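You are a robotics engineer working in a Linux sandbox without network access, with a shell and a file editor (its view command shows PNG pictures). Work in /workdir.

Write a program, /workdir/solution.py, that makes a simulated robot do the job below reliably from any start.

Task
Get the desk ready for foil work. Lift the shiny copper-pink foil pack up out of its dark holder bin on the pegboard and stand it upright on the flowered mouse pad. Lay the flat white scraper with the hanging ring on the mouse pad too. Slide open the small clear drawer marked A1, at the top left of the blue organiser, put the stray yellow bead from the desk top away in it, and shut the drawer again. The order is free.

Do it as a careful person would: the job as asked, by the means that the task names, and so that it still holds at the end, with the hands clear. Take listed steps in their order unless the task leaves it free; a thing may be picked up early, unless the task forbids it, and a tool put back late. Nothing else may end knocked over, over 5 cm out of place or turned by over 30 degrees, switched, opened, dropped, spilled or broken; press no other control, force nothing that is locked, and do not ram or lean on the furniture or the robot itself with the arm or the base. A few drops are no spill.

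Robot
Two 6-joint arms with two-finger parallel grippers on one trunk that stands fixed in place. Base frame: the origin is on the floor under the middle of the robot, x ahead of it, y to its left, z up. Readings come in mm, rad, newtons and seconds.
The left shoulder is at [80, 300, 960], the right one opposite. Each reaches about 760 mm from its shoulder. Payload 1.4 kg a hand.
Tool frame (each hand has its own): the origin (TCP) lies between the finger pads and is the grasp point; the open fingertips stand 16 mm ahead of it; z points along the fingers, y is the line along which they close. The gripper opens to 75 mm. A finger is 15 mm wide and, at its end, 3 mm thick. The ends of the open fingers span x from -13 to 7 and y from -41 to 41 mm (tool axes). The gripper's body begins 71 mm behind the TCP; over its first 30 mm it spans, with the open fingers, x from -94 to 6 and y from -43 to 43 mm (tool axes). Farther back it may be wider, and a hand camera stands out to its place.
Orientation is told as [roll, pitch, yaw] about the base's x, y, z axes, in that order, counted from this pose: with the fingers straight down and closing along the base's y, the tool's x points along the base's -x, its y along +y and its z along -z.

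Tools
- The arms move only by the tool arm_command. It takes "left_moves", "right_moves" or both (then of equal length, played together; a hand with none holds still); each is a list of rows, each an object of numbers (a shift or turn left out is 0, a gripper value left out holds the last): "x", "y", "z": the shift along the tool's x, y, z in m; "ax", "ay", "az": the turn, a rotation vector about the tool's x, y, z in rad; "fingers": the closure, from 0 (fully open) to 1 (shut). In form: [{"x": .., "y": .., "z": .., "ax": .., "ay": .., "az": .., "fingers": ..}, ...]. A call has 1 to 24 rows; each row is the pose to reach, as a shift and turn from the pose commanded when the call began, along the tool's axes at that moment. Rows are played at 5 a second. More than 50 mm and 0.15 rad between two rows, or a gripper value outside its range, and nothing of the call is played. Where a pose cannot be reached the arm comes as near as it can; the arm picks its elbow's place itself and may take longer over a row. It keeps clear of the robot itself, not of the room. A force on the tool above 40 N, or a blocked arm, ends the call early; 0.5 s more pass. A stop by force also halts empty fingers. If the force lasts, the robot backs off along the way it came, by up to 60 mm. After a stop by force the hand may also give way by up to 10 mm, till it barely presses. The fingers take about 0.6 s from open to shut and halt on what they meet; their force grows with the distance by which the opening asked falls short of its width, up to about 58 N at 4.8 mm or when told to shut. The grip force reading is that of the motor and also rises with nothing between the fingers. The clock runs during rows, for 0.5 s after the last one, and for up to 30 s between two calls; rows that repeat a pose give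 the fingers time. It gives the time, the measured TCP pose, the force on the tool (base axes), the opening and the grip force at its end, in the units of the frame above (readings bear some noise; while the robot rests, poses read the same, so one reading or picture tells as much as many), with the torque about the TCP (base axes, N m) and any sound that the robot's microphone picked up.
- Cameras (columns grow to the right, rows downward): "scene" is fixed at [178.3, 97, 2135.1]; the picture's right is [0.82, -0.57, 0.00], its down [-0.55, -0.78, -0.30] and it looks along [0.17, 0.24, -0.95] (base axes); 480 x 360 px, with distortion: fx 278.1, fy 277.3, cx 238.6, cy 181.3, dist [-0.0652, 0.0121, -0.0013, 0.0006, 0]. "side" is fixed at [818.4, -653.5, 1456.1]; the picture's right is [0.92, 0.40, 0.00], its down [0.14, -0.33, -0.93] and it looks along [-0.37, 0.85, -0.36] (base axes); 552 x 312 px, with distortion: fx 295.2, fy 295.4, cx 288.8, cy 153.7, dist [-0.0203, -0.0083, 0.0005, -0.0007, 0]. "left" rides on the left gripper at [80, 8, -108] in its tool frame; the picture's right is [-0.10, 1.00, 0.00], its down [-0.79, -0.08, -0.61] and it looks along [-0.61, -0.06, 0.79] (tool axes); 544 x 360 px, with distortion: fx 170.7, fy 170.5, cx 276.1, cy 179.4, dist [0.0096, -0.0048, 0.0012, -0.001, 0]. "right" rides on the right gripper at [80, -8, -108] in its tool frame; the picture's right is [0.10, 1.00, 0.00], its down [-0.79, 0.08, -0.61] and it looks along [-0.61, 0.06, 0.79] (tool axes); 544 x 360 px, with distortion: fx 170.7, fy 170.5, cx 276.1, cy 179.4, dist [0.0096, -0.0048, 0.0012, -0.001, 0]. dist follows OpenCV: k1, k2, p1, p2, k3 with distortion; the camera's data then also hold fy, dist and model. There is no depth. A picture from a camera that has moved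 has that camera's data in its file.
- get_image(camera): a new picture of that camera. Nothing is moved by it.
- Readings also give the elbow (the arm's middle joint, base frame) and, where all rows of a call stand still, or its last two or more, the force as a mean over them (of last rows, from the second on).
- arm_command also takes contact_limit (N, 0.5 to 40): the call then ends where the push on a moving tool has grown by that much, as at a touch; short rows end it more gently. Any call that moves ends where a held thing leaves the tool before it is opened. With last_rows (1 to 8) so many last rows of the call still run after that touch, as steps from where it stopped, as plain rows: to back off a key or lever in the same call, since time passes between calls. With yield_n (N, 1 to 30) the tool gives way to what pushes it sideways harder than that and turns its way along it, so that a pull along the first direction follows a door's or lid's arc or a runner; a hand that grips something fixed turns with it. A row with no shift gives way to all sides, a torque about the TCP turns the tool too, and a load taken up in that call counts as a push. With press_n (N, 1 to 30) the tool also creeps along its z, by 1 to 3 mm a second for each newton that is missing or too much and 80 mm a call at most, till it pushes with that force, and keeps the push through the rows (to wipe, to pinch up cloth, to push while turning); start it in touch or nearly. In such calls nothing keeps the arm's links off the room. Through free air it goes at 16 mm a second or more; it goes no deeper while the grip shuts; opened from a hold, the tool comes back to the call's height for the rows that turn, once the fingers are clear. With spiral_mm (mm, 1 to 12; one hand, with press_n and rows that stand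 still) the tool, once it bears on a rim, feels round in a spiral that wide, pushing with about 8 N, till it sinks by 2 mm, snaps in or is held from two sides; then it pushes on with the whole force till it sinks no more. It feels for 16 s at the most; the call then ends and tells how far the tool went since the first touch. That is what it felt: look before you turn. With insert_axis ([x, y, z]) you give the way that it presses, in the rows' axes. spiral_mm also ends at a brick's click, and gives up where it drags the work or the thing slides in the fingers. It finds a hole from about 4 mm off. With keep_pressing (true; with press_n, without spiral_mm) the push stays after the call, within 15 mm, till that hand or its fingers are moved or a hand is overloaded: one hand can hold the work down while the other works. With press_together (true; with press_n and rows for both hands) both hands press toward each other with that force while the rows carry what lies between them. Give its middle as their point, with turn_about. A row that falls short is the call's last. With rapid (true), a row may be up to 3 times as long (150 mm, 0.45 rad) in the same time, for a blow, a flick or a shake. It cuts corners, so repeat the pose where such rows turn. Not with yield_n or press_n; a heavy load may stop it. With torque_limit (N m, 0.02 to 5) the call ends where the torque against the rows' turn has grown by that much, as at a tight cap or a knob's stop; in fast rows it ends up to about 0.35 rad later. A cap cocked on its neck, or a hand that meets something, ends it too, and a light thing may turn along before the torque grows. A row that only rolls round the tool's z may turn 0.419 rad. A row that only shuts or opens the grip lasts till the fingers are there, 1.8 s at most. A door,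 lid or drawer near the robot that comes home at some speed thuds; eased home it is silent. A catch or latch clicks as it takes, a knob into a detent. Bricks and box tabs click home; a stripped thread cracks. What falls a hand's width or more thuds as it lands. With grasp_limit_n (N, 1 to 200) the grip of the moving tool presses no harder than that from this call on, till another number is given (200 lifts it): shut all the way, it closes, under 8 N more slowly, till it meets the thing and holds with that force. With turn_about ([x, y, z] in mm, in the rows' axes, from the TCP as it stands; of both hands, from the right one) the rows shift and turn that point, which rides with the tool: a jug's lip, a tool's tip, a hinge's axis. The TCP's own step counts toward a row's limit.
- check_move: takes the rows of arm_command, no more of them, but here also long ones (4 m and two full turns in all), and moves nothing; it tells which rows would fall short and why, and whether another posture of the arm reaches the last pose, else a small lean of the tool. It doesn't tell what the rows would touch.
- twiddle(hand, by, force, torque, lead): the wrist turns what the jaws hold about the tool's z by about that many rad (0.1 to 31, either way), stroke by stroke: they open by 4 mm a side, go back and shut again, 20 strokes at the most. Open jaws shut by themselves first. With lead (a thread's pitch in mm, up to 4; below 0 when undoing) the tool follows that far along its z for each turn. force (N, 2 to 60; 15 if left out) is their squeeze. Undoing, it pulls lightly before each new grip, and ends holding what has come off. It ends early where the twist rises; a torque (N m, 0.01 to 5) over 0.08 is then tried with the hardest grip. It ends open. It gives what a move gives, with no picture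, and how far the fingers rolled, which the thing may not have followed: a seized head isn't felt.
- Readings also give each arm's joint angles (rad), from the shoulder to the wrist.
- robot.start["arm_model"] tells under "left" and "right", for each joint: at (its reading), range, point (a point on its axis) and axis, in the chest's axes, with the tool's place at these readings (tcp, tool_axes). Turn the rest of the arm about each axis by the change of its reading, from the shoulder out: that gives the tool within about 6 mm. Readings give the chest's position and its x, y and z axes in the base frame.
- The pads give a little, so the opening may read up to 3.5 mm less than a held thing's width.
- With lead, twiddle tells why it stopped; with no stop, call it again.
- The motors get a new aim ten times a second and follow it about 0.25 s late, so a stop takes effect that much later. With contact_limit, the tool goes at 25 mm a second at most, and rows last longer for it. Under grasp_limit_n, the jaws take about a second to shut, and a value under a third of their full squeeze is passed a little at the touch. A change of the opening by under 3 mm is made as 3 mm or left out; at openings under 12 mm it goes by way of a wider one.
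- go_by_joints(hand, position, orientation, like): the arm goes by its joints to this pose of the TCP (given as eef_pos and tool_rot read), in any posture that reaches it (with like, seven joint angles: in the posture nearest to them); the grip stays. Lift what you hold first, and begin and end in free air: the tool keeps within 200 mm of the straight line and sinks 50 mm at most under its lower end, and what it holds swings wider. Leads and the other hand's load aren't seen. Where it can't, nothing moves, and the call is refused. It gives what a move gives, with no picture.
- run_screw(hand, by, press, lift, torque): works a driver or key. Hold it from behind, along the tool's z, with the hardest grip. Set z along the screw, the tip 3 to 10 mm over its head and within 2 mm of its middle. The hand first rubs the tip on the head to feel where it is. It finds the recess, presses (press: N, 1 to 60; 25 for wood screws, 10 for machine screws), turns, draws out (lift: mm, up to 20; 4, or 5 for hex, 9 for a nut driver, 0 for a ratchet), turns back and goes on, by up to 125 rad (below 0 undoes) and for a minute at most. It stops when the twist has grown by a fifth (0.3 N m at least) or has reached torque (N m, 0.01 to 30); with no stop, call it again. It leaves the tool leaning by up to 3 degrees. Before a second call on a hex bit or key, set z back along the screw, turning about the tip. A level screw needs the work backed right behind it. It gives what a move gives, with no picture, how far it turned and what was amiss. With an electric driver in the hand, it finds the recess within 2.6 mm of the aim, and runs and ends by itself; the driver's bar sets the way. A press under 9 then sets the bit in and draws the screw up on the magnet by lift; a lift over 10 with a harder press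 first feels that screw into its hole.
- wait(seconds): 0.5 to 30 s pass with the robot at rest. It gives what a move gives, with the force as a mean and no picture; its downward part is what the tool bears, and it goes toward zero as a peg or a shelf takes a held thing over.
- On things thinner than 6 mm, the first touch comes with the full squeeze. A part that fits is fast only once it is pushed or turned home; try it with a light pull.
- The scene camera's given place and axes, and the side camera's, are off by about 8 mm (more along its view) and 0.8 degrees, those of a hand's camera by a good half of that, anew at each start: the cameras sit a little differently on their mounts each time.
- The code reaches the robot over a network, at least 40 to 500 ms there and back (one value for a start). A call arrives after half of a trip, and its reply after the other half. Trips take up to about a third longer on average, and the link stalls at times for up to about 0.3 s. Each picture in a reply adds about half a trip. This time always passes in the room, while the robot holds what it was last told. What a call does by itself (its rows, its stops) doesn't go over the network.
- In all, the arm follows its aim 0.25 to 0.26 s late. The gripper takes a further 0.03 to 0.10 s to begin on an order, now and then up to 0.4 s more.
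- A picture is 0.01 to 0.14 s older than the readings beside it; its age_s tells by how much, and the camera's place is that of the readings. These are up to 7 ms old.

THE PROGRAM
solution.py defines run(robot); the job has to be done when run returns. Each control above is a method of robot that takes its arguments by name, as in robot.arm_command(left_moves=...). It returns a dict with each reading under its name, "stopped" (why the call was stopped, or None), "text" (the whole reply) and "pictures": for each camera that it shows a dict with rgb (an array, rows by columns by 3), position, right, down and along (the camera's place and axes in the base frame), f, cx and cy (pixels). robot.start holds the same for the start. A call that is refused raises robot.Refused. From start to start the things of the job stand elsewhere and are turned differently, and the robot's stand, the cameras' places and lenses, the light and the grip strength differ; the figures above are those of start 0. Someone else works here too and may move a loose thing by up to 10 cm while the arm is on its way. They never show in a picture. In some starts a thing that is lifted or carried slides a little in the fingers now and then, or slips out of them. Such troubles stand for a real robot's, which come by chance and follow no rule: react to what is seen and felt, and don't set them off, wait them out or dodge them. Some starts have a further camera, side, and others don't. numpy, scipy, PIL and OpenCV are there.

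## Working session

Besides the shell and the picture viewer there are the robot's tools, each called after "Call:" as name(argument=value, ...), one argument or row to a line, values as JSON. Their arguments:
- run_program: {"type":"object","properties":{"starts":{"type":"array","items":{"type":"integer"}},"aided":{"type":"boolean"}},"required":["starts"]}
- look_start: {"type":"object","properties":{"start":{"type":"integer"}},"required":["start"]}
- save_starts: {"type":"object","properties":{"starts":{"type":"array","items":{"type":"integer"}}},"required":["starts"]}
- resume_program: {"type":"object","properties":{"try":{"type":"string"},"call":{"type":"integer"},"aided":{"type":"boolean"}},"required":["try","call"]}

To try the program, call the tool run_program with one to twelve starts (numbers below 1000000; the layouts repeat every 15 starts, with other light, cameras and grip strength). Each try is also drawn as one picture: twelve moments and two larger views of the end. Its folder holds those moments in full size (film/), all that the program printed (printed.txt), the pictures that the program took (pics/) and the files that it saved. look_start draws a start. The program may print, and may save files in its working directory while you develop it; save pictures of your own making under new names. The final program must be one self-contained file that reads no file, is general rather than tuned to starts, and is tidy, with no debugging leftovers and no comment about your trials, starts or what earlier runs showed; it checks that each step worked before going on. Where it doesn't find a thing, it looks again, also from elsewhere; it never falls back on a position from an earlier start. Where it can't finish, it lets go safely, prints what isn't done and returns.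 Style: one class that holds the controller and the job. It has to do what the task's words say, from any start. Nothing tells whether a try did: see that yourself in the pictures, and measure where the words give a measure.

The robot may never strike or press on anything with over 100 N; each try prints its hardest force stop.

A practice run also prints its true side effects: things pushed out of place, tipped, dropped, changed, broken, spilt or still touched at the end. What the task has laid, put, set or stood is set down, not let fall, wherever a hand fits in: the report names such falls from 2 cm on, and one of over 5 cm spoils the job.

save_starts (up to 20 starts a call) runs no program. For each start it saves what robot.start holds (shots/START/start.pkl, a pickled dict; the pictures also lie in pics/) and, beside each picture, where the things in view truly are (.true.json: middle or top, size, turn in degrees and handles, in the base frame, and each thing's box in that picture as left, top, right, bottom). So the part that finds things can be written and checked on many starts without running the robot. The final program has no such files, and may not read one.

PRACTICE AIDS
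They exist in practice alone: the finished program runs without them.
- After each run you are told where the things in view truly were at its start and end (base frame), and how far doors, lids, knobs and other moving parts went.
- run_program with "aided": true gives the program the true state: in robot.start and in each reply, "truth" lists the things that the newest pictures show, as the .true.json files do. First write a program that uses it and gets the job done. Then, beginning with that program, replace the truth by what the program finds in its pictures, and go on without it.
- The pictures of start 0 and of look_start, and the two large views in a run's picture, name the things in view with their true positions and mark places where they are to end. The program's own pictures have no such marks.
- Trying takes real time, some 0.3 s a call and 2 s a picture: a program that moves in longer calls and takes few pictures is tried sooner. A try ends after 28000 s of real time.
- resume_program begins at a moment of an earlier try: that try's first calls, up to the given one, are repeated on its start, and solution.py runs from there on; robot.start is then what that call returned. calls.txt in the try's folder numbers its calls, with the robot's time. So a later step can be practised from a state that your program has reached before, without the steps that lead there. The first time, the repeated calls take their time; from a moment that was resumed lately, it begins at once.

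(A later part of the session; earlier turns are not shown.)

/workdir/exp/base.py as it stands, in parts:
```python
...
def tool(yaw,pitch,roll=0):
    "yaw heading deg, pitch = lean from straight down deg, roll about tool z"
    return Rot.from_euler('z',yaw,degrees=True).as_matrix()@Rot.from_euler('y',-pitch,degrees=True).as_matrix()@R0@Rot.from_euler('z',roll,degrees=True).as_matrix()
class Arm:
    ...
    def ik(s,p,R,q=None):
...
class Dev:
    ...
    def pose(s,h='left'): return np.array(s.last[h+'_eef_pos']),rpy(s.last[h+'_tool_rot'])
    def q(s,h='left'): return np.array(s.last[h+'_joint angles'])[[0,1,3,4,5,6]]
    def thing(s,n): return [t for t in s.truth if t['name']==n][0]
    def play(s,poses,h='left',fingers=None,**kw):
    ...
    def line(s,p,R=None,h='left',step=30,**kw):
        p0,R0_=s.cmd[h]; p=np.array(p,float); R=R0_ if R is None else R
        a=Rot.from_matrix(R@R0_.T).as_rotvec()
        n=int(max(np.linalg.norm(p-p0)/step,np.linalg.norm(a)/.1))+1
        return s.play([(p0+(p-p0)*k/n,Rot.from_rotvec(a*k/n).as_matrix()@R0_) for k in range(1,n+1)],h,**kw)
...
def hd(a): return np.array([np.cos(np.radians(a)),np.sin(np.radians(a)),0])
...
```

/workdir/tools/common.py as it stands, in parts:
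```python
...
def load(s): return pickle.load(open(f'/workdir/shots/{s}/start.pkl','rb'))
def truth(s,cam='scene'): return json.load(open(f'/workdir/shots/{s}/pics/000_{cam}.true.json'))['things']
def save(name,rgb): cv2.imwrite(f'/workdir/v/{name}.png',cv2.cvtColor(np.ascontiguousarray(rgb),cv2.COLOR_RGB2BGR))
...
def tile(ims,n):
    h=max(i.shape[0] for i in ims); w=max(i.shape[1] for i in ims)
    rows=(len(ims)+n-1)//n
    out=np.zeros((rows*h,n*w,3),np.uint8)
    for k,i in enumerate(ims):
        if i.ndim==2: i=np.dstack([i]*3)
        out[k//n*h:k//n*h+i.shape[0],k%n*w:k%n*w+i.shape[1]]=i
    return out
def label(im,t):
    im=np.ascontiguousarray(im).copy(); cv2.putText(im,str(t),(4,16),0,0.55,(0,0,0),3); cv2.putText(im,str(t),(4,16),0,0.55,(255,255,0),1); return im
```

```bash
cd /workdir; cat src/v_hand.py; cat src/v_desk.py
```

```text
# The outline of an open finger as the hand camera sees it (tool frame): down the inner face and up the back.
FINGER = np.array([
    (-22, 38.6, -5.3), (-18.7, 38.6, -0.5), (-14.9, 38.6, 4.5), (-12.1, 38.6, 8.4), (-8.9, 38.6, 11.4),
    (-6.1, 38.6, 13.9), (-3.5, 38.6, 16), (0.3, 38.6, 16.1), (3.7, 38.6, 16.1),
    (6.8, 41.9, 11.2), (6.8, 42.7, 6.5), (6.8, 43.7, 0.7), (6.8, 44.7, -4.9), (6.8, 45.6, -9.9),
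    (6.8, 47.6, -16), (6.8, 49.9, -21.5), (6.8, 53, -28.7), (6.8, 55.7, -35)])


def finger_edges():
    inner, back = FINGER[:9], FINGER[9:]
    points = np.vstack([(inner[1:] + inner[:-1]) / 2, (back[1:] + back[:-1]) / 2])
    tangents = unit(np.vstack([np.diff(inner, axis=0), np.diff(back, axis=0)]))
    mirror = np.array([1, -1, 1])
    return np.vstack([points, points * mirror]), np.vstack([tangents, -tangents * mirror])


def edge_steps(image, pixels, across, span, least):
    """Along each normal, where the image rises most steeply, and whether that is a clear edge."""
    steps = np.arange(-span, span + 0.01, 0.125)
    lines = pixels[:, None] + across[:, None] * steps[:, None]
    rise = sample(image, lines + 0.8 * across[:, None]) - sample(image, lines - 0.8 * across[:, None])
    best = rise.argmax(1)
    weight = np.maximum(rise - 0.7 * rise.max(1, keepdims=True), 0) * (np.abs(steps - steps[best, None]) < 1.5) + 1e-9
    middle = weight @ steps / weight.sum(1)
    return pixels + across * middle[:, None], (rise.max(1) > least) & (best > 0) & (best < len(steps) - 1)


def fit_mount(views, nominal):
    """The camera's pose in the tool frame that puts the open fingers where the pictures show them."""
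    view = views[0]
    image = np.mean([np.log(v.rgb.mean(2) + 20) for v in views], 0)
    points, tangents = finger_edges()
    scale = np.array([4, 4, 4, 0.008, 0.008, 0.008])

    def contrast(change):
        pixels, across = normals(view, nudged(nominal, change * scale), points, tangents)
        return np.clip(sample(image, pixels + 2 * across) - sample(image, pixels - 2 * across), -0.3, 0.3).sum()

    shifts = np.array(list(np.ndindex(21, 21, 5))) * [1.5, 1.5, 5] - [15, 15, 10]
    change = max((np.r_[nominal[:3, :3] @ shift / 4, 0, 0, 0] for shift in shifts), key=contrast)
    for span in (3, 2, 1.5):
        pixels, across = normals(view, nudged(nominal, change * scale), points, tangents)
        seen, good = edge_steps(image, pixels, across, span, 0.06)

        def misses(x):
            off = np.sum((project(view, nudged(nominal, x * scale), points) - seen) * across, 1)
            return np.r_[off[good] / 0.3, x]

        fit = least_squares(misses, change, loss="soft_l1")
        change = fit.x
    view.q = (int(good.sum()), np.abs(fit.fun[:-6]).mean().round(2))
    return nudged(nominal, change * scale) if np.sum(np.abs(fit.fun[:-6]) < 2) > 0.75 * len(points) else None


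JOINTS = [0, 1, 3, 4, 5, 6]


def make_chain(model, chest):
    return SimpleNamespace(
        rest=np.array(model["at"])[JOINTS], limits=np.array(model["range"])[JOINTS].T,
        points=np.array(model["point"])[JOINTS] + chest, axes=unit(np.array(model["axis"])[JOINTS]),
        tool=frame(np.array(model["tcp"]) + chest, Rotation.from_matrix(np.transpose(model["tool_axes"])).as_matrix()))


def links(chain, joints):
    """The tool's pose, and a point and the direction of each joint's axis."""
    pose, points, axes = np.eye(4), [], []
    for point, axis, spin in zip(chain.points, chain.axes, turn(chain.axes * (joints - chain.rest)[:, None])):
        points.append(carry(pose, point))
        axes.append(pose[:3, :3] @ axis)
        pose = pose @ frame(point - spin @ point, spin)
    return pose @ chain.tool, np.array(points), np.array(axes)


def forward(chain, joints):
    return links(chain, joints)[0]


def difference(goal, pose):
    return np.r_[goal[:3, 3] - pose[:3, 3], turn_of(goal[:3, :3] @ pose[:3, :3].T)]


def solve(chain, goal, joints, offsets=0.0):
    """Joint readings that bring the tool nearest to the goal, and by how many mm they miss it."""
    low, high = chain.limits[0] + 0.03, chain.limits[1] - 0.03
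    low[2] = 0.25
    for _ in range(40):
        pose, points, axes = links(chain, joints + offsets)
        error = difference(goal, pose) * [1, 1, 1, 200, 200, 200]
        if np.abs(error).max() < 0.05:
            break
        slopes = np.vstack([np.cross(axes, pose[:3, 3] - points).T, 200 * axes.T])
        for _ in range(2):
            step = slopes.T @ np.linalg.solve(slopes @ slopes.T + 30 * np.eye(6), error)
            slopes[:, ((joints <= low) & (step < 0)) | ((joints >= high) & (step > 0))] = 0
        joints = np.clip(joints + step * min(1, 0.3 / max(np.abs(step).max(), 1e-9)), low, high)
    return joints, np.linalg.norm(error)


def heading(angle):
    return np.array([np.cos(angle), np.sin(angle), 0.0])


def level_frame(position, angle):
    return frame(position, turn(angle * UP))


def fit_offsets(chain, mount, sightings):
    """Joint offsets and the organiser's pose from (joint readings, camera in the organiser's frame) pairs."""
    tools = [camera @ inverse(mount) for _, camera in sightings]
    first = forward(chain, sightings[0][0]) @ inverse(tools[0])
    start = np.r_[np.zeros(6), first[:3, 3], np.arctan2(first[1, 0], first[0, 0])]

    def misses(x):
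        organiser = level_frame(x[6:9], x[9])
        errors, shifts = [], []
        for (joints, _), tool in zip(sightings, tools):
            true = forward(chain, joints + x[:6])
            errors.append(difference(organiser @ tool, true) / [2, 2, 2, 0.005, 0.005, 0.005])
            shifts.append(true[:3, 3] - forward(chain, joints)[:3, 3])
        return np.r_[np.ravel(errors), x[:6] / [0.01, 0.05, 0.05, 0.05, 0.04, 0.05], np.mean(shifts, 0) / 6]

    x = least_squares(misses, start, loss="soft_l1", x_scale=[0.01] * 6 + [3, 3, 3, 0.01]).x
    return x[:6], level_frame(x[6:9], x[9])


PAD = np.array([125.0, 95.0])
PAD_THICKNESS = 3.0
BEAD_RADIUS, BEAD_HEIGHT = 10.5, 17.0
SCRAPER_HALF, SCRAPER_WIDTH, RING_PLACE, RING_RADIUS = 58.0, 17.0, -43.0, 15.0


def hand_mask(view, mount, opening):
    """True where the hand's own body or fingers fill the picture."""
    finger = np.vstack([FINGER, [(7, 66, -64), (-40, 68, -71), (-50, 38.6, -40)]]) - [0, (75 - opening) / 2, 0]
    body = np.array([(x, y, z) for x in (6, -94) for y in (-48, 48) for z in (-66, -100)], float)
    mask = np.zeros(view.rgb.shape[:2], np.uint8)
    for part in (finger, finger * [1, -1, 1], np.vstack([body, body * [1, 1, 0] - [0, 0, 125]])):
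        pixels = project(view, mount, part)
        cv2.fillConvexPoly(mask, cv2.convexHull(pixels[pixels[:, 0] > -500].round().astype(np.int32)), 1)
    return cv2.dilate(mask, np.ones((7, 7))) > 0


def balanced(view):
    """The picture with its colour cast taken out, judged by its light, greyish parts."""
    pixels = view.rgb[::4, ::4].reshape(-1, 3)
    top = pixels.max(1)
    grey = pixels[(np.ptp(pixels, axis=1) < 0.2 * top) & (top > 90) & (top < 245)]
    cast = np.median(grey / grey.mean(1, keepdims=True), 0) if len(grey) > 200 else np.ones(3)
    return (view.rgb / cast).astype(np.float32)


def plan_view(view, image, centre, half, step, height):
    """The image redrawn as seen from above on a level plane, what of it was in sight, and the places."""
    ticks = np.arange(-half, half + step / 2, step)
    x, y = np.meshgrid(centre[0] + ticks, centre[1] + ticks)
    places = np.dstack([x, y, np.full_like(x, height)])
    pixels = project(view, view.pose, places).astype(np.float32)
    sight = places - view.pose[:3, 3]
    seen = in_picture(view, pixels) & (-sight[..., 2] > 0.18 * np.linalg.norm(sight, axis=2))
    seen &= cv2.remap(view.hidden.astype(np.uint8), pixels, None, cv2.INTER_NEAREST) == 0
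    return cv2.remap(image, pixels, None, cv2.INTER_LINEAR), seen, places


def find_pad(view, centre, desk):
    """The mouse pad's pose (x along its length), and the share of its outline that was seen."""
    step = 4.0
    rgb, seen, places = plan_view(view, balanced(view), centre, 440, step, desk + PAD_THICKNESS)
    red, green, blue = np.moveaxis(rgb, 2, 0)
    tint = (np.maximum(red, blue) - green) / (green + 30)
    coloured = (tint > 0.075) & (red > 0.8 * green) & (rgb.max(2) > 35) & seen
    bare = (np.ptp(rgb, axis=2) < 0.06 * (green + 30)) & (green > 60) & seen
    inside, outside = coloured - 1.5 * bare, 1.0 * bare - coloured
    grid = np.dstack(np.meshgrid(*[np.arange(-45, 46) * step] * 2))

    def score(angle):
        beyond = np.max(np.abs(grid @ turn(angle * UP)[:2, :2]) - PAD, 2)
        within = np.clip(0.5 - beyond / step, 0, 1) * np.where(beyond > -16, 1, 0.3)
        border = np.clip(0.5 + beyond / step, 0, 1) * (beyond < 16)
        total = cv2.filter2D(inside, -1, within, borderType=cv2.BORDER_CONSTANT)
        total += cv2.filter2D(outside, -1, border, borderType=cv2.BORDER_CONSTANT)
        return total.max(), np.unravel_index(total.argmax(), total.shape), angle

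    rough = max(map(score, np.arange(0, np.pi, np.pi / 36)), key=lambda s: s[0])[2]
    _, spot, angle = max(map(score, rough + np.linspace(-0.06, 0.06, 9)), key=lambda s: s[0])
    pose = level_frame(places[spot], angle)
    ticks = np.linspace(-0.9, 0.9, 14)
    shares = []
    for axis, sign in np.ndindex(2, 2):
        side = np.zeros((len(ticks), 3))
        side[:, 1 - axis] = ticks * PAD[1 - axis]
        agree = np.ones(len(ticks), bool)
        for shift, kind in ((-9, coloured), (9, seen & ~coloured)):
            side[:, axis] = (2 * sign - 1) * (PAD[axis] + shift)
            agree &= sample(kind.astype(np.float32), (carry(pose, side) - places[0, 0])[:, :2] / step) > 0.5
        shares.append(agree.mean())
    shares = np.reshape(shares, (2, 2))
    enough = shares.max(1).min() > 0.4 and np.sum(shares > 0.25) >= 3 and shares.mean() > 0.45
    view.q = shares.ravel().round(2).tolist()
    return pose if enough else None


def yellow_blobs(view):
    """Middle, radius (as an angle) and evenness of shading of each round yellow patch."""
    rgb = cv2.GaussianBlur(balanced(view), (0, 0), 0.6)
    red, green, blue = np.moveaxis(rgb, 2, 0)
    yellow = (green - blue > 0.36 * green + 6) & (green > 0.68 * red) & (green < 1.03 * red)
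    blobs = []
    for outline in outlines(yellow, 14):
        hull = cv2.convexHull(outline)
        mask = cv2.fillConvexPoly(np.zeros(yellow.shape, np.uint8), hull, 1) > 0
        pixels = np.argwhere(mask)[:, ::-1]
        if not in_picture(view, pixels, 1).all():
            continue
        way = rays(view, view.pose, pixels)
        weight = (way @ view.pose[:3, 2]) ** 3
        middle = unit(weight @ way)
        spread = np.sqrt(np.linalg.eigvalsh(np.cov((way - middle).T, aweights=weight))[1:])
        shades = red[mask]
        blobs.append(SimpleNamespace(
            way=middle, radii=2 * spread, cut=view.hidden[mask].any(),
            even=np.percentile(shades, 10) / np.percentile(shades, 90)))
    return blobs


def find_bead(view, level):
    """Where the bead's middle is, if it lies on that level; the pad's flat yellow flower hearts don't count."""
    found = []
    for blob in yellow_blobs(view):
        if blob.way[2] > -0.2 or blob.even > 0.85:
            continue
        reach = (level + BEAD_HEIGHT / 2 - view.pose[2, 3]) / blob.way[2]
        sizes = blob.radii * reach / BEAD_RADIUS
        if reach < 750 and sizes[0] > 0.65 and 0.8 < sizes[1] < 1.25:
            found.append((abs(sizes[1] - 1) + blob.even, view.pose[:3, 3] + reach * blob.way))
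    return min(found, key=lambda f: f[0])[1] if found else None


def band_pass(image, seen):
    weight = seen.astype(np.float32)
    fine, wide = (cv2.GaussianBlur(image * weight, (0, 0), s) / (cv2.GaussianBlur(weight, (0, 0), s) + 1e-4)
                  for s in (1.0, 5.0))
    return (fine - wide) * weight


def scraper_pattern():
    """Places on and around the scraper, from the ring's middle, and how light each looks beside its neighbours."""
    x, y = np.meshgrid(np.arange(-40.0, 126), np.arange(-40.0, 41))
    radius = np.hypot(x, y)
    bar = np.maximum(np.abs(y) - SCRAPER_WIDTH / 2, np.maximum(RING_RADIUS + 1 - x, x - SCRAPER_HALF + RING_PLACE))
    beyond = np.minimum(bar, radius - RING_RADIUS + 0.5)
    image = np.clip(0.5 - beyond, 0, 1) - 1.6 * np.clip(9 - radius, 0, 1)
    pattern = band_pass(cv2.GaussianBlur(image.astype(np.float32), (0, 0), 0.8), beyond < 99)
    keep = (beyond < 8) & (x % 2 == 0) & (y % 2 == 0)
    return np.column_stack([x[keep], y[keep]]), pattern[keep]


def find_scraper(view, centre, half, level):
    """The scraper's pose (x from the ring to the blade's end), if it lies on that level."""
    rgb, seen, places = plan_view(view, balanced(view), centre, half, 1.0, level + 5)
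    light = np.log(rgb.min(2) + 20)
    image = np.clip(band_pass(light, seen), -0.25, 0.25)
    smooth = cv2.GaussianBlur(light, (0, 0), 1.5)
    rim = [np.roll(smooth, (round(12 * np.sin(a)), round(12 * np.cos(a))), (0, 1)) for a in np.arange(8) * np.pi / 4]
    ring = (np.sort(rim, 0)[1] - cv2.GaussianBlur(light, (0, 0), 3)) * seen
    peaks = np.argwhere((ring == cv2.dilate(ring, np.ones((15, 15)))) & (ring > 0.02))
    peaks = peaks[np.argsort(-ring[tuple(peaks.T)])[:25]]
    spots, pattern = scraper_pattern()
    on_bar = spots[:, 0] > RING_RADIUS + 3

    def placed(x):
        return x[:2] + spots @ np.array([[np.cos(x[2]), np.sin(x[2])], [-np.sin(x[2]), np.cos(x[2])]])

    def likeness(x):
        values = sample(image, placed(x))
        ring_part, bar_part = (values[k] @ pattern[k] / (np.linalg.norm(values[k]) * np.linalg.norm(pattern[k]) + 0.3)
                               for k in (~on_bar, on_bar))
        return min(ring_part, bar_part) * 0.4 + 0.2 * ring_part + 0.4 * bar_part

    starts = [max((np.array([c, r, a]) for a in np.arange(0, 2 * np.pi, 0.07)), key=likeness) for r, c in peaks]
    best, found = 0.5, None
    for start in sorted(starts, key=likeness)[-3:]:
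        fit = minimize(lambda x: -likeness(x), start, method="Nelder-Mead", options={
            "initial_simplex": start + np.vstack([np.zeros(3), np.diag([2, 2, 0.04])]), "xatol": 0.02})
        body = placed(fit.x)[on_bar & (np.abs(spots[:, 1]) < 5) & (pattern > 0)]
        colour = np.array([np.median(sample(rgb[..., k], body)) for k in range(3)])
        if -fit.fun > best and colour.min() > max(70, 0.85 * colour.max()):
            best, found = -fit.fun, fit.x
    view.q = round(best, 2)
    if found is None:
        return None
    middle = places[0, 0] + [found[0], found[1], -1] - RING_PLACE * heading(found[2])
    return level_frame(middle, found[2])
```

```bash
cd /workdir; cat tools/common.py tools/kin.py tools/lib.py exp/base.py exp/e2.py
```

```text
import pickle, json, numpy as np, cv2, glob, os
def load(s): return pickle.load(open(f'/workdir/shots/{s}/start.pkl','rb'))
def truth(s,cam='scene'): return json.load(open(f'/workdir/shots/{s}/pics/000_{cam}.true.json'))['things']
def save(name,rgb): cv2.imwrite(f'/workdir/v/{name}.png',cv2.cvtColor(np.ascontiguousarray(rgb),cv2.COLOR_RGB2BGR))
def up(im,k): return cv2.resize(im,None,fx=k,fy=k,interpolation=cv2.INTER_CUBIC)
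def tile(ims,n):
    h=max(i.shape[0] for i in ims); w=max(i.shape[1] for i in ims)
    rows=(len(ims)+n-1)//n
    out=np.zeros((rows*h,n*w,3),np.uint8)
    for k,i in enumerate(ims):
        if i.ndim==2: i=np.dstack([i]*3)
        out[k//n*h:k//n*h+i.shape[0],k%n*w:k%n*w+i.shape[1]]=i
    return out
def label(im,t):
    im=np.ascontiguousarray(im).copy(); cv2.putText(im,str(t),(4,16),0,0.55,(0,0,0),3); cv2.putText(im,str(t),(4,16),0,0.55,(255,255,0),1); return im
import numpy as np
from scipy.spatial.transform import Rotation as Rot
R0=np.diag([-1.,1.,-1.])
def rpy(r): return Rot.from_euler('xyz',r).as_matrix()@R0
def tool(yaw,pitch,roll=0):
    "yaw heading deg, pitch = lean from straight down deg, roll about tool z"
    return Rot.from_euler('z',yaw,degrees=True).as_matrix()@Rot.from_euler('y',-pitch,degrees=True).as_matrix()@R0@Rot.from_euler('z',roll,degrees=True).as_matrix()
class Arm:
    def __init__(s,m,chest=(0,0,960)):
        s.idx=[0,1,3,4,5,6]
        s.at=np.array(m['at'])[s.idx]; s.rng=np.array(m['range'])[s.idx]
        s.pt=np.array(m['point'])[s.idx]+chest; s.ax=np.array(m['axis'])[s.idx]; s.ax/=np.linalg.norm(s.ax,axis=1)[:,None]
        s.tcp=np.array(m['tcp'])+chest; s.R=Rot.from_matrix(np.array(m['tool_axes']).T).as_matrix()
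    def fk(s,q,full=False):
        R=np.eye(3);t=np.zeros(3);P=[];A=[]
        for i in range(6):
            P.append(R@s.pt[i]+t);A.append(R@s.ax[i])
            Ri=Rot.from_rotvec(s.ax[i]*(q[i]-s.at[i])).as_matrix()
            t=t+R@(s.pt[i]-Ri@s.pt[i]);R=R@Ri
        p=R@s.tcp+t
        return (p,R@s.R,np.array(P),np.array(A)) if full else (p,R@s.R)
    def ik(s,p,R,q=None):
        q=s.at.copy() if q is None else np.array(q,float)
        for _ in range(100):
            p0,Rq,P,A=s.fk(q,True)
            e=np.r_[p-p0,200*Rot.from_matrix(R@Rq.T).as_rotvec()]
            if np.abs(e).max()<.05: break
            J=np.vstack([np.cross(A,p0-P).T,200*A.T])
            d=J.T@np.linalg.solve(J@J.T+25*np.eye(6),e)
            q=np.clip(q+d*min(1,.3/np.abs(d).max()),s.rng[:,0],s.rng[:,1])
        return q,np.linalg.norm(e)
import sys; sys.path.insert(0,'/workdir/tools')
from common import *
import time
for f in sorted(glob.glob('/workdir/src/v_*.py'),key=lambda f:(not f.endswith('v_base.py'),f)): exec(compile(open(f).read(),f,'exec'))
np.set_printoptions(precision=1,suppress=True,linewidth=170)
def logs(pat): 
    for f in sorted(glob.glob(f'/workdir/runs/{pat}/log.pkl')): yield int(f.split('start')[1].split('/')[0]),pickle.load(open(f,'rb'))
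def th(T,n): 
    r=[t for t in T if t['name']==n]; return r[0] if r else None
def hd(a): return np.array([np.cos(np.radians(a)),np.sin(np.radians(a)),0])
from kin import rpy,Arm,tool
def nominal(d,h='left'):
    v=make_view(d['pictures'][h]); return inverse(frame(d[h+'_eef_pos'],rpy(d[h+'_tool_rot'])))@v.pose
def calibrated(s,L,only=None,verbose=False):
    "sets l['v'], l['cam'] (calibrated pose), l['tool']"
    d=load(s); nom=nominal(d); ch=make_chain(d['arm_model']['left'],np.array(d['chest position']))
    tips=[[],[]];sight=[]
    for l in L:
        v=l['v']=make_view(l['pic'])
        l['q']=solve(ch,v.pose@inverse(nom),np.array(l['read']['left_joint angles'])[JOINTS])[0]
        c=find_organiser(v) if only is None or l['tag'] in only else None
        l['c']=c
        if c is not None: sight.append((l['q'],c))
    m=fit_mount([l['v'] for l in L if l['read']['left_width']>74.5],nom)
    off,O=fit_offsets(ch,m,sight)
    if verbose: print(s,'mount',m[:3,3]-nom[:3,3],'off',np.degrees(off),'O',O[:3,3],np.degrees(np.arctan2(O[1,0],O[0,0])).round(1),'handle err',carry(O,[37.75,-12,-32])-th(truth(s),'bead organiser drawer')['handles'][0])
    for l in L: l['tool']=forward(ch,l['q']+off); l['cam']=l['tool']@m
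    return off,O,m
import numpy as np, pickle
from scipy.spatial.transform import Rotation as Rot
np.set_printoptions(precision=2,suppress=True,linewidth=160)
R0=np.diag([-1.,1.,-1.])
def rpy(r): return Rot.from_euler('xyz',r).as_matrix()@R0
def tool(yaw,pitch,roll=0):
    "yaw heading deg, pitch = lean from straight down deg, roll about tool z"
    return Rot.from_euler('z',yaw,degrees=True).as_matrix()@Rot.from_euler('y',-pitch,degrees=True).as_matrix()@R0@Rot.from_euler('z',roll,degrees=True).as_matrix()
class Arm:
    def __init__(s,m,chest=(0,0,960)):
        s.idx=[0,1,3,4,5,6]
        s.at=np.array(m['at'])[s.idx]; s.rng=np.array(m['range'])[s.idx]
        s.pt=np.array(m['point'])[s.idx]+chest; s.ax=np.array(m['axis'])[s.idx]; s.ax/=np.linalg.norm(s.ax,axis=1)[:,None]
        s.tcp=np.array(m['tcp'])+chest; s.R=Rot.from_matrix(np.array(m['tool_axes']).T).as_matrix()
    def fk(s,q,full=False):
        R=np.eye(3);t=np.zeros(3);P=[];A=[]
        for i in range(6):
            P.append(R@s.pt[i]+t);A.append(R@s.ax[i])
            Ri=Rot.from_rotvec(s.ax[i]*(q[i]-s.at[i])).as_matrix()
            t=t+R@(s.pt[i]-Ri@s.pt[i]);R=R@Ri
        p=R@s.tcp+t
        return (p,R@s.R,np.array(P),np.array(A)) if full else (p,R@s.R)
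    def ik(s,p,R,q=None):
        q=s.at.copy() if q is None else np.array(q,float)
        for _ in range(100):
            p0,Rq,P,A=s.fk(q,True)
            e=np.r_[p-p0,200*Rot.from_matrix(R@Rq.T).as_rotvec()]
            if np.abs(e).max()<.05: break
            J=np.vstack([np.cross(A,p0-P).T,200*A.T])
            d=J.T@np.linalg.solve(J@J.T+25*np.eye(6),e)
            q=np.clip(q+d*min(1,.3/np.abs(d).max()),s.rng[:,0],s.rng[:,1])
        return q,np.linalg.norm(e)
class Dev:
    def __init__(s,robot):
        s.r=robot; s.last=robot.start; s.log=[]
        s.arm={h:Arm(robot.start['arm_model'][h]) for h in ('left','right')} if 'arm_model' in robot.start else None
        s.cmd={h:s.pose(h) for h in ('left','right')}
        s.truth=robot.start.get('truth')
    def pose(s,h='left'): return np.array(s.last[h+'_eef_pos']),rpy(s.last[h+'_tool_rot'])
    def q(s,h='left'): return np.array(s.last[h+'_joint angles'])[[0,1,3,4,5,6]]
    def thing(s,n): return [t for t in s.truth if t['name']==n][0]
    def play(s,poses,h='left',fingers=None,**kw):
        for i in range(0,len(poses),24):
            p0,R0_=s.cmd[h]; rows=[]
            for p,R in poses[i:i+24]:
                d=R0_.T@(p-p0)/1000; a=Rot.from_matrix(R0_.T@R).as_rotvec()
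                row=dict(zip(('x','y','z','ax','ay','az'),map(float,np.r_[d,a])))
                if fingers is not None: row['fingers']=fingers
                rows.append(row)
            s.last=s.r.arm_command(**{h+'_moves':rows},**kw); s.cmd[h]=(p,R)
            pm,Rm=s.pose(h)
            print('t',s.last['clock'],'cmd',p,'err',pm-p,np.degrees(Rot.from_matrix(Rm@R.T).as_rotvec()),'q',s.q(h),'F',s.last[h+'_contact_force'],'w',s.last[h+'_width'],s.last[h+'_grip_force'],s.last['stopped'],list(s.last['pictures']))
            if s.last['stopped']: print(s.last['text']); s.cmd[h]=s.pose(h); return False
        return True
    def line(s,p,R=None,h='left',step=30,**kw):
        p0,R0_=s.cmd[h]; p=np.array(p,float); R=R0_ if R is None else R
        a=Rot.from_matrix(R@R0_.T).as_rotvec()
        n=int(max(np.linalg.norm(p-p0)/step,np.linalg.norm(a)/.1))+1
        return s.play([(p0+(p-p0)*k/n,Rot.from_rotvec(a*k/n).as_matrix()@R0_) for k in range(1,n+1)],h,**kw)
    def snap(s,tag,cam='left'):
        r=s.r.get_image(camera=cam)
        s.log.append(dict(tag=tag,cam=cam,pic=r['pictures'][cam],truth=r.get('truth'),read={k:v for k,v in s.last.items() if k not in('pictures','truth')}))
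        pickle.dump(s.log,open('log.pkl','wb')); return r
def hd(a): return np.array([np.cos(np.radians(a)),np.sin(np.radians(a)),0])
Z=np.array([0,0,1.])
def run(robot):
    d=Dev(robot)
    H=np.array(d.thing('bead organiser drawer')['handles'][0]); P=np.array(d.thing('foil flake pack')['centre'])
    B=np.array(d.thing('chunky bead')['centre']);S=np.array(d.thing('scraper')['centre']);M=np.array(d.thing('mouse pad')['centre'])
    hb=lambda p: np.degrees(np.arctan2(p[1]-300,p[0]-60))
    def go(tag,p,R,**k):
        d.line(p,R,**k); d.snap(tag)
    d.snap('o_start')
    go('o_survey0',[320,250,980],tool(0,20))
    go('o_survey',[350,230,1000],tool(10,45))
    go('o_a',H-150*hd(29)+20*Z,tool(29,50))
    go('o_b',H-120*hd(29),tool(29,70))
    go('o_c',H-60*hd(29),tool(29,70))
    go('o_d',H-60*hd(29),tool(15,88))
    go('o_e',H-60*hd(29),tool(15,85,-85))
    go('o_f',H-90*hd(29)+10*Z,tool(29,45))
    go('o_g',H-45*hd(29)+5*Z,tool(29,60))
    go('o_h',H-150*hd(29)+60*Z,tool(29,30))
    go('o_i',[380,130,900],tool(-20,40))
    go('s_far',S+150*Z-30*hd(45),tool(45,15))
    go('s_near',S+50*Z,tool(45,10))
    go('s_near2',S+30*Z,tool(45,25))
    d.line(S+120*Z,tool(10,10))
    go('b_far',B+120*Z,tool(hb(B),10))
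    go('b_near',B+45*Z,tool(hb(B),10))
    go('m_far',M+170*Z-100*hd(hb(M)),tool(hb(M),30))
    go('m_near',M+100*Z-40*hd(hb(M)),tool(hb(M),30))
    go('m_flat',M+160*Z,tool(hb(M),80))
    d.line([380,200,1050],tool(0,60))
    go('p_survey',[260,430,1230],tool(45,65))
    go('p_a',P-170*hd(45)+50*Z,tool(45,75))
    go('p_b',P-110*hd(45)+45*Z,tool(45,88))
    go('p_c',P-55*hd(45)+45*Z,tool(45,88))
```

View /workdir/start0/pics/000_side.png

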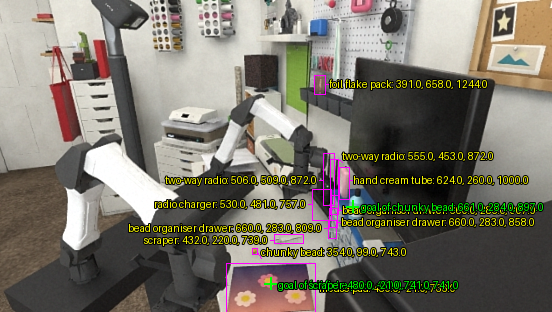

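```bash
cd /workdir; cat > tools/h1.py <<'E'
from lib import *
A=pickle.load(open('/workdir/tools/A.pkl','rb'))
ims=[]
for s in (1,4,13):
    L,O,m=A[s]
    for l in L:
        if l['tag'].startswith('p_'): ims.append(label(l['v'].rgb.astype(np.uint8),f"{s} {l['tag']}"))
save('a',tile(ims,4))
print(json.dumps(truth(0),indent=0)[:100])
for t in truth(0): print(t)
E
cd tools; python h1.py
```

```text
[
{
"name": "foil flake pack",
"centre": [
391.0,
658.0,
1244.0
],
"size": [
60.0,
25.0,
130.0
],
"y
{'name': 'foil flake pack', 'centre': [391.0, 658.0, 1244.0], 'size': [60.0, 25.0, 130.0], 'yaw': -45.0, 'tilt': 0, 'foot_top_z': [1179.0, 1309.0], 'box': [182, 85, 203, 110]}
{'name': 'mouse pad', 'centre': [480.0, -21.0, 736.0], 'size': [250.0, 190.0, 3.0], 'yaw': -152.0, 'tilt': 0, 'foot_top_z': [735.0, 738.0], 'box': [270, 216, 326, 281]}
{'name': 'scraper', 'centre': [432.0, 220.0, 739.0], 'size': [32.0, 8.0, 117.0], 'yaw': -45.0, 'tilt': 90, 'foot_top_z': [735.0, 743.0], 'box': [257, 203, 265, 224]}
{'name': 'bead organiser drawer', 'centre': [660.0, 283.0, 907.0], 'handles': [[591.0, 245.0, 909.0]], 'moves': 'slides', 'axis': [-0.87, -0.48, 0.0], 'now': 0.0, 'shut_open': [0.0, 101.0], 'box': [283, 176, 298, 186]}
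{'name': 'chunky bead', 'centre': [354.0, 99.0, 743.0], 'size': [21.0, 21.0, 17.0], 'yaw': -147.0, 'tilt': 0, 'foot_top_z': [735.0, 752.0]}
{'name': 'bead organiser top row first drawer', 'top': [661.0, 284.0, 897.0], 'size': [62.0, 132.0], 'yaw': -61.0}
{'name': 'two-way radio', 'centre': [555.0, 453.0, 872.0], 'size': [52.0, 32.0, 250.0], 'yaw': -49.0, 'tilt': 0, 'foot_top_z': [747.0, 997.0], 'box': [249, 144, 261, 167]}
{'name': 'two-way radio volume knob', 'centre': [515.0, 499.0, 883.0], 'handles': [[515.0, 499.0, 886.0]], 'moves': 'turns', 'axis': [0.0, 0.0, -1.0], 'pivot': [515.0, 499.0, 872.0], 'now': 0.0, 'shut_open': [0.0, 120.0]}
{'name': 'two-way radio', 'centre': [604.0, 396.0, 872.0], 'size': [52.0, 32.0, 250.0], 'yaw': -49.0, 'tilt': 0, 'foot_top_z': [747.0, 997.0], 'box': [263, 148, 276, 167]}
{'name': 'two-way radio', 'centre': [506.0, 509.0, 872.0], 'size': [52.0, 32.0, 250.0], 'yaw': -49.0, 'tilt': 0, 'foot_top_z': [747.0, 997.0], 'box': [235, 140, 246, 164]}
{'name': 'two-way radio talk button', 'centre': [488.0, 530.0, 837.0], 'handles': [[486.0, 532.0, 837.0]], 'moves': 'slides', 'axis': [0.66, -0.75, 0.0], 'now': -0.0, 'shut_open': [0.0, 3.0]}
{'name': 'hand cream tube', 'centre': [624.0, 260.0, 1000.0], 'size': [52.0, 22.0, 100.0], 'yaw': -61.0, 'tilt': 0, 'foot_top_z': [950.0, 1050.0], 'box': [289, 163, 305, 177]}
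{'name': 'radio charger', 'centre': [530.0, 481.0, 757.0], 'size': [309.0, 75.0, 45.0], 'yaw': -49.0, 'tilt': 0, 'foot_top_z': [735.0, 780.0], 'box': [217, 151, 277, 171]}
{'name': 'two-way radio volume knob', 'centre': [465.0, 556.0, 883.0], 'handles': [[465.0, 556.0, 886.0]], 'moves': 'turns', 'axis': [0.0, 0.0, -1.0], 'pivot': [465.0, 556.0, 872.0], 'now': 0.0, 'shut_open': [0.0, 120.0]}
{'name': 'bead organiser drawer', 'centre': [660.0, 283.0, 858.0], 'handles': [[591.0, 245.0, 859.0]], 'moves': 'slides', 'axis': [-0.87, -0.48, 0.0], 'now': 0.0, 'shut_open': [0.0, 101.0], 'box': [281, 180, 296, 188]}
{'name': 'bead organiser drawer', 'centre': [660.0, 283.0, 809.0], 'handles': [[591.0, 245.0, 810.0]], 'moves': 'slides', 'axis': [-0.87, -0.48, 0.0], 'now': 0.0, 'shut_open': [0.0, 101.0], 'box': [279, 182, 294, 191]}
```

View /workdir/v/a.png

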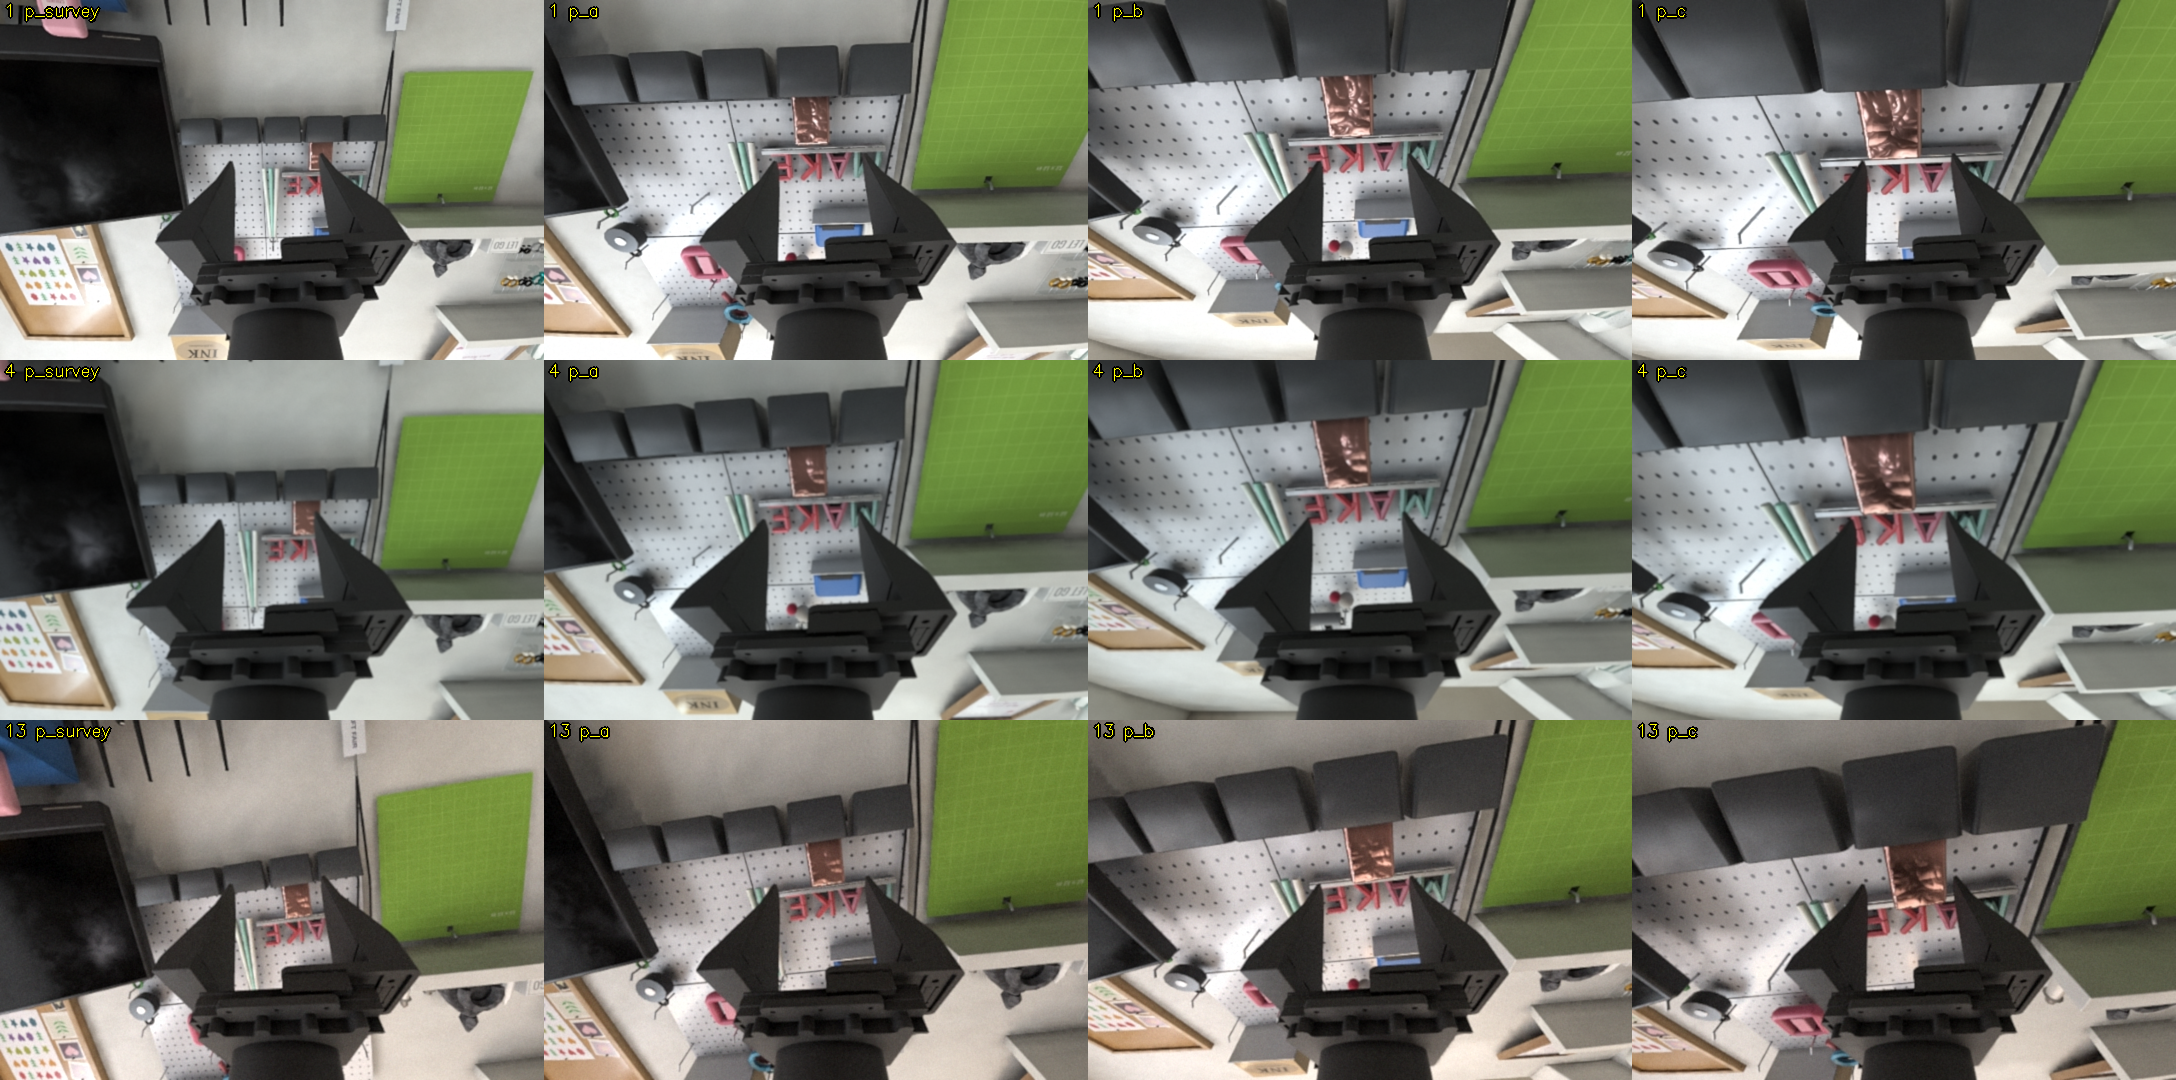

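```bash
cd /workdir; cat > exp/e3.py <<'E'
def run(robot):
    d=Dev(robot)
    rng=np.random.default_rng(0)
    A=d.arm['left']; log=[]
    def rec(tag):
        qa=A.ik(*d.cmd['left'],d.q())[0]
        log.append(dict(tag=tag,qa=qa,q=d.q(),cmd=d.cmd['left'],pose=d.pose(),read={k:v for k,v in d.last.items() if k not in('pictures','truth')}))
        pickle.dump(log,open('mv.pkl','wb'))
    H=np.array(d.thing('bead organiser drawer')['handles'][0])
    S=np.array(d.thing('scraper')['centre'])
    for p0,R in ((H-120*hd(29),tool(29,65)),(S+100*Z,tool(45,10))):
        d.line(p0,R); rec('arr')
        for k in range(3):
            d.play([d.cmd['left']]*1); rec('hold')
        for k in range(25):
            s=rng.choice([1,3,10])
            p,Rr=d.cmd['left']
            p=p+rng.normal(size=3)*s-0.2*(p-p0); a=rng.normal(size=3)*s*.003-0.2*Rot.from_matrix(Rr@R.T).as_rotvec()
            d.line(p,Rot.from_rotvec(a).as_matrix()@Rr); rec('rand')
    spot=S+70*hd(-45)
    for lim in (2,4,6,10):
        d.line(spot+70*Z,tool(20,10),fingers=1.0); rec('above')
        d.line(spot+50*Z,tool(20,10)); rec('above')
        keep=d.cmd['left']
        d.line(spot-15*Z,tool(20,10),step=3,contact_limit=lim); rec('touch%d'%lim)
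        d.play([d.cmd['left']]*3); rec('after')
        d.line(d.cmd['left'][0]+40*Z); rec('up')
    print(d.last['text'])
E
cat exp/base.py exp/e3.py > solution.py
```

```text
(no output)
```

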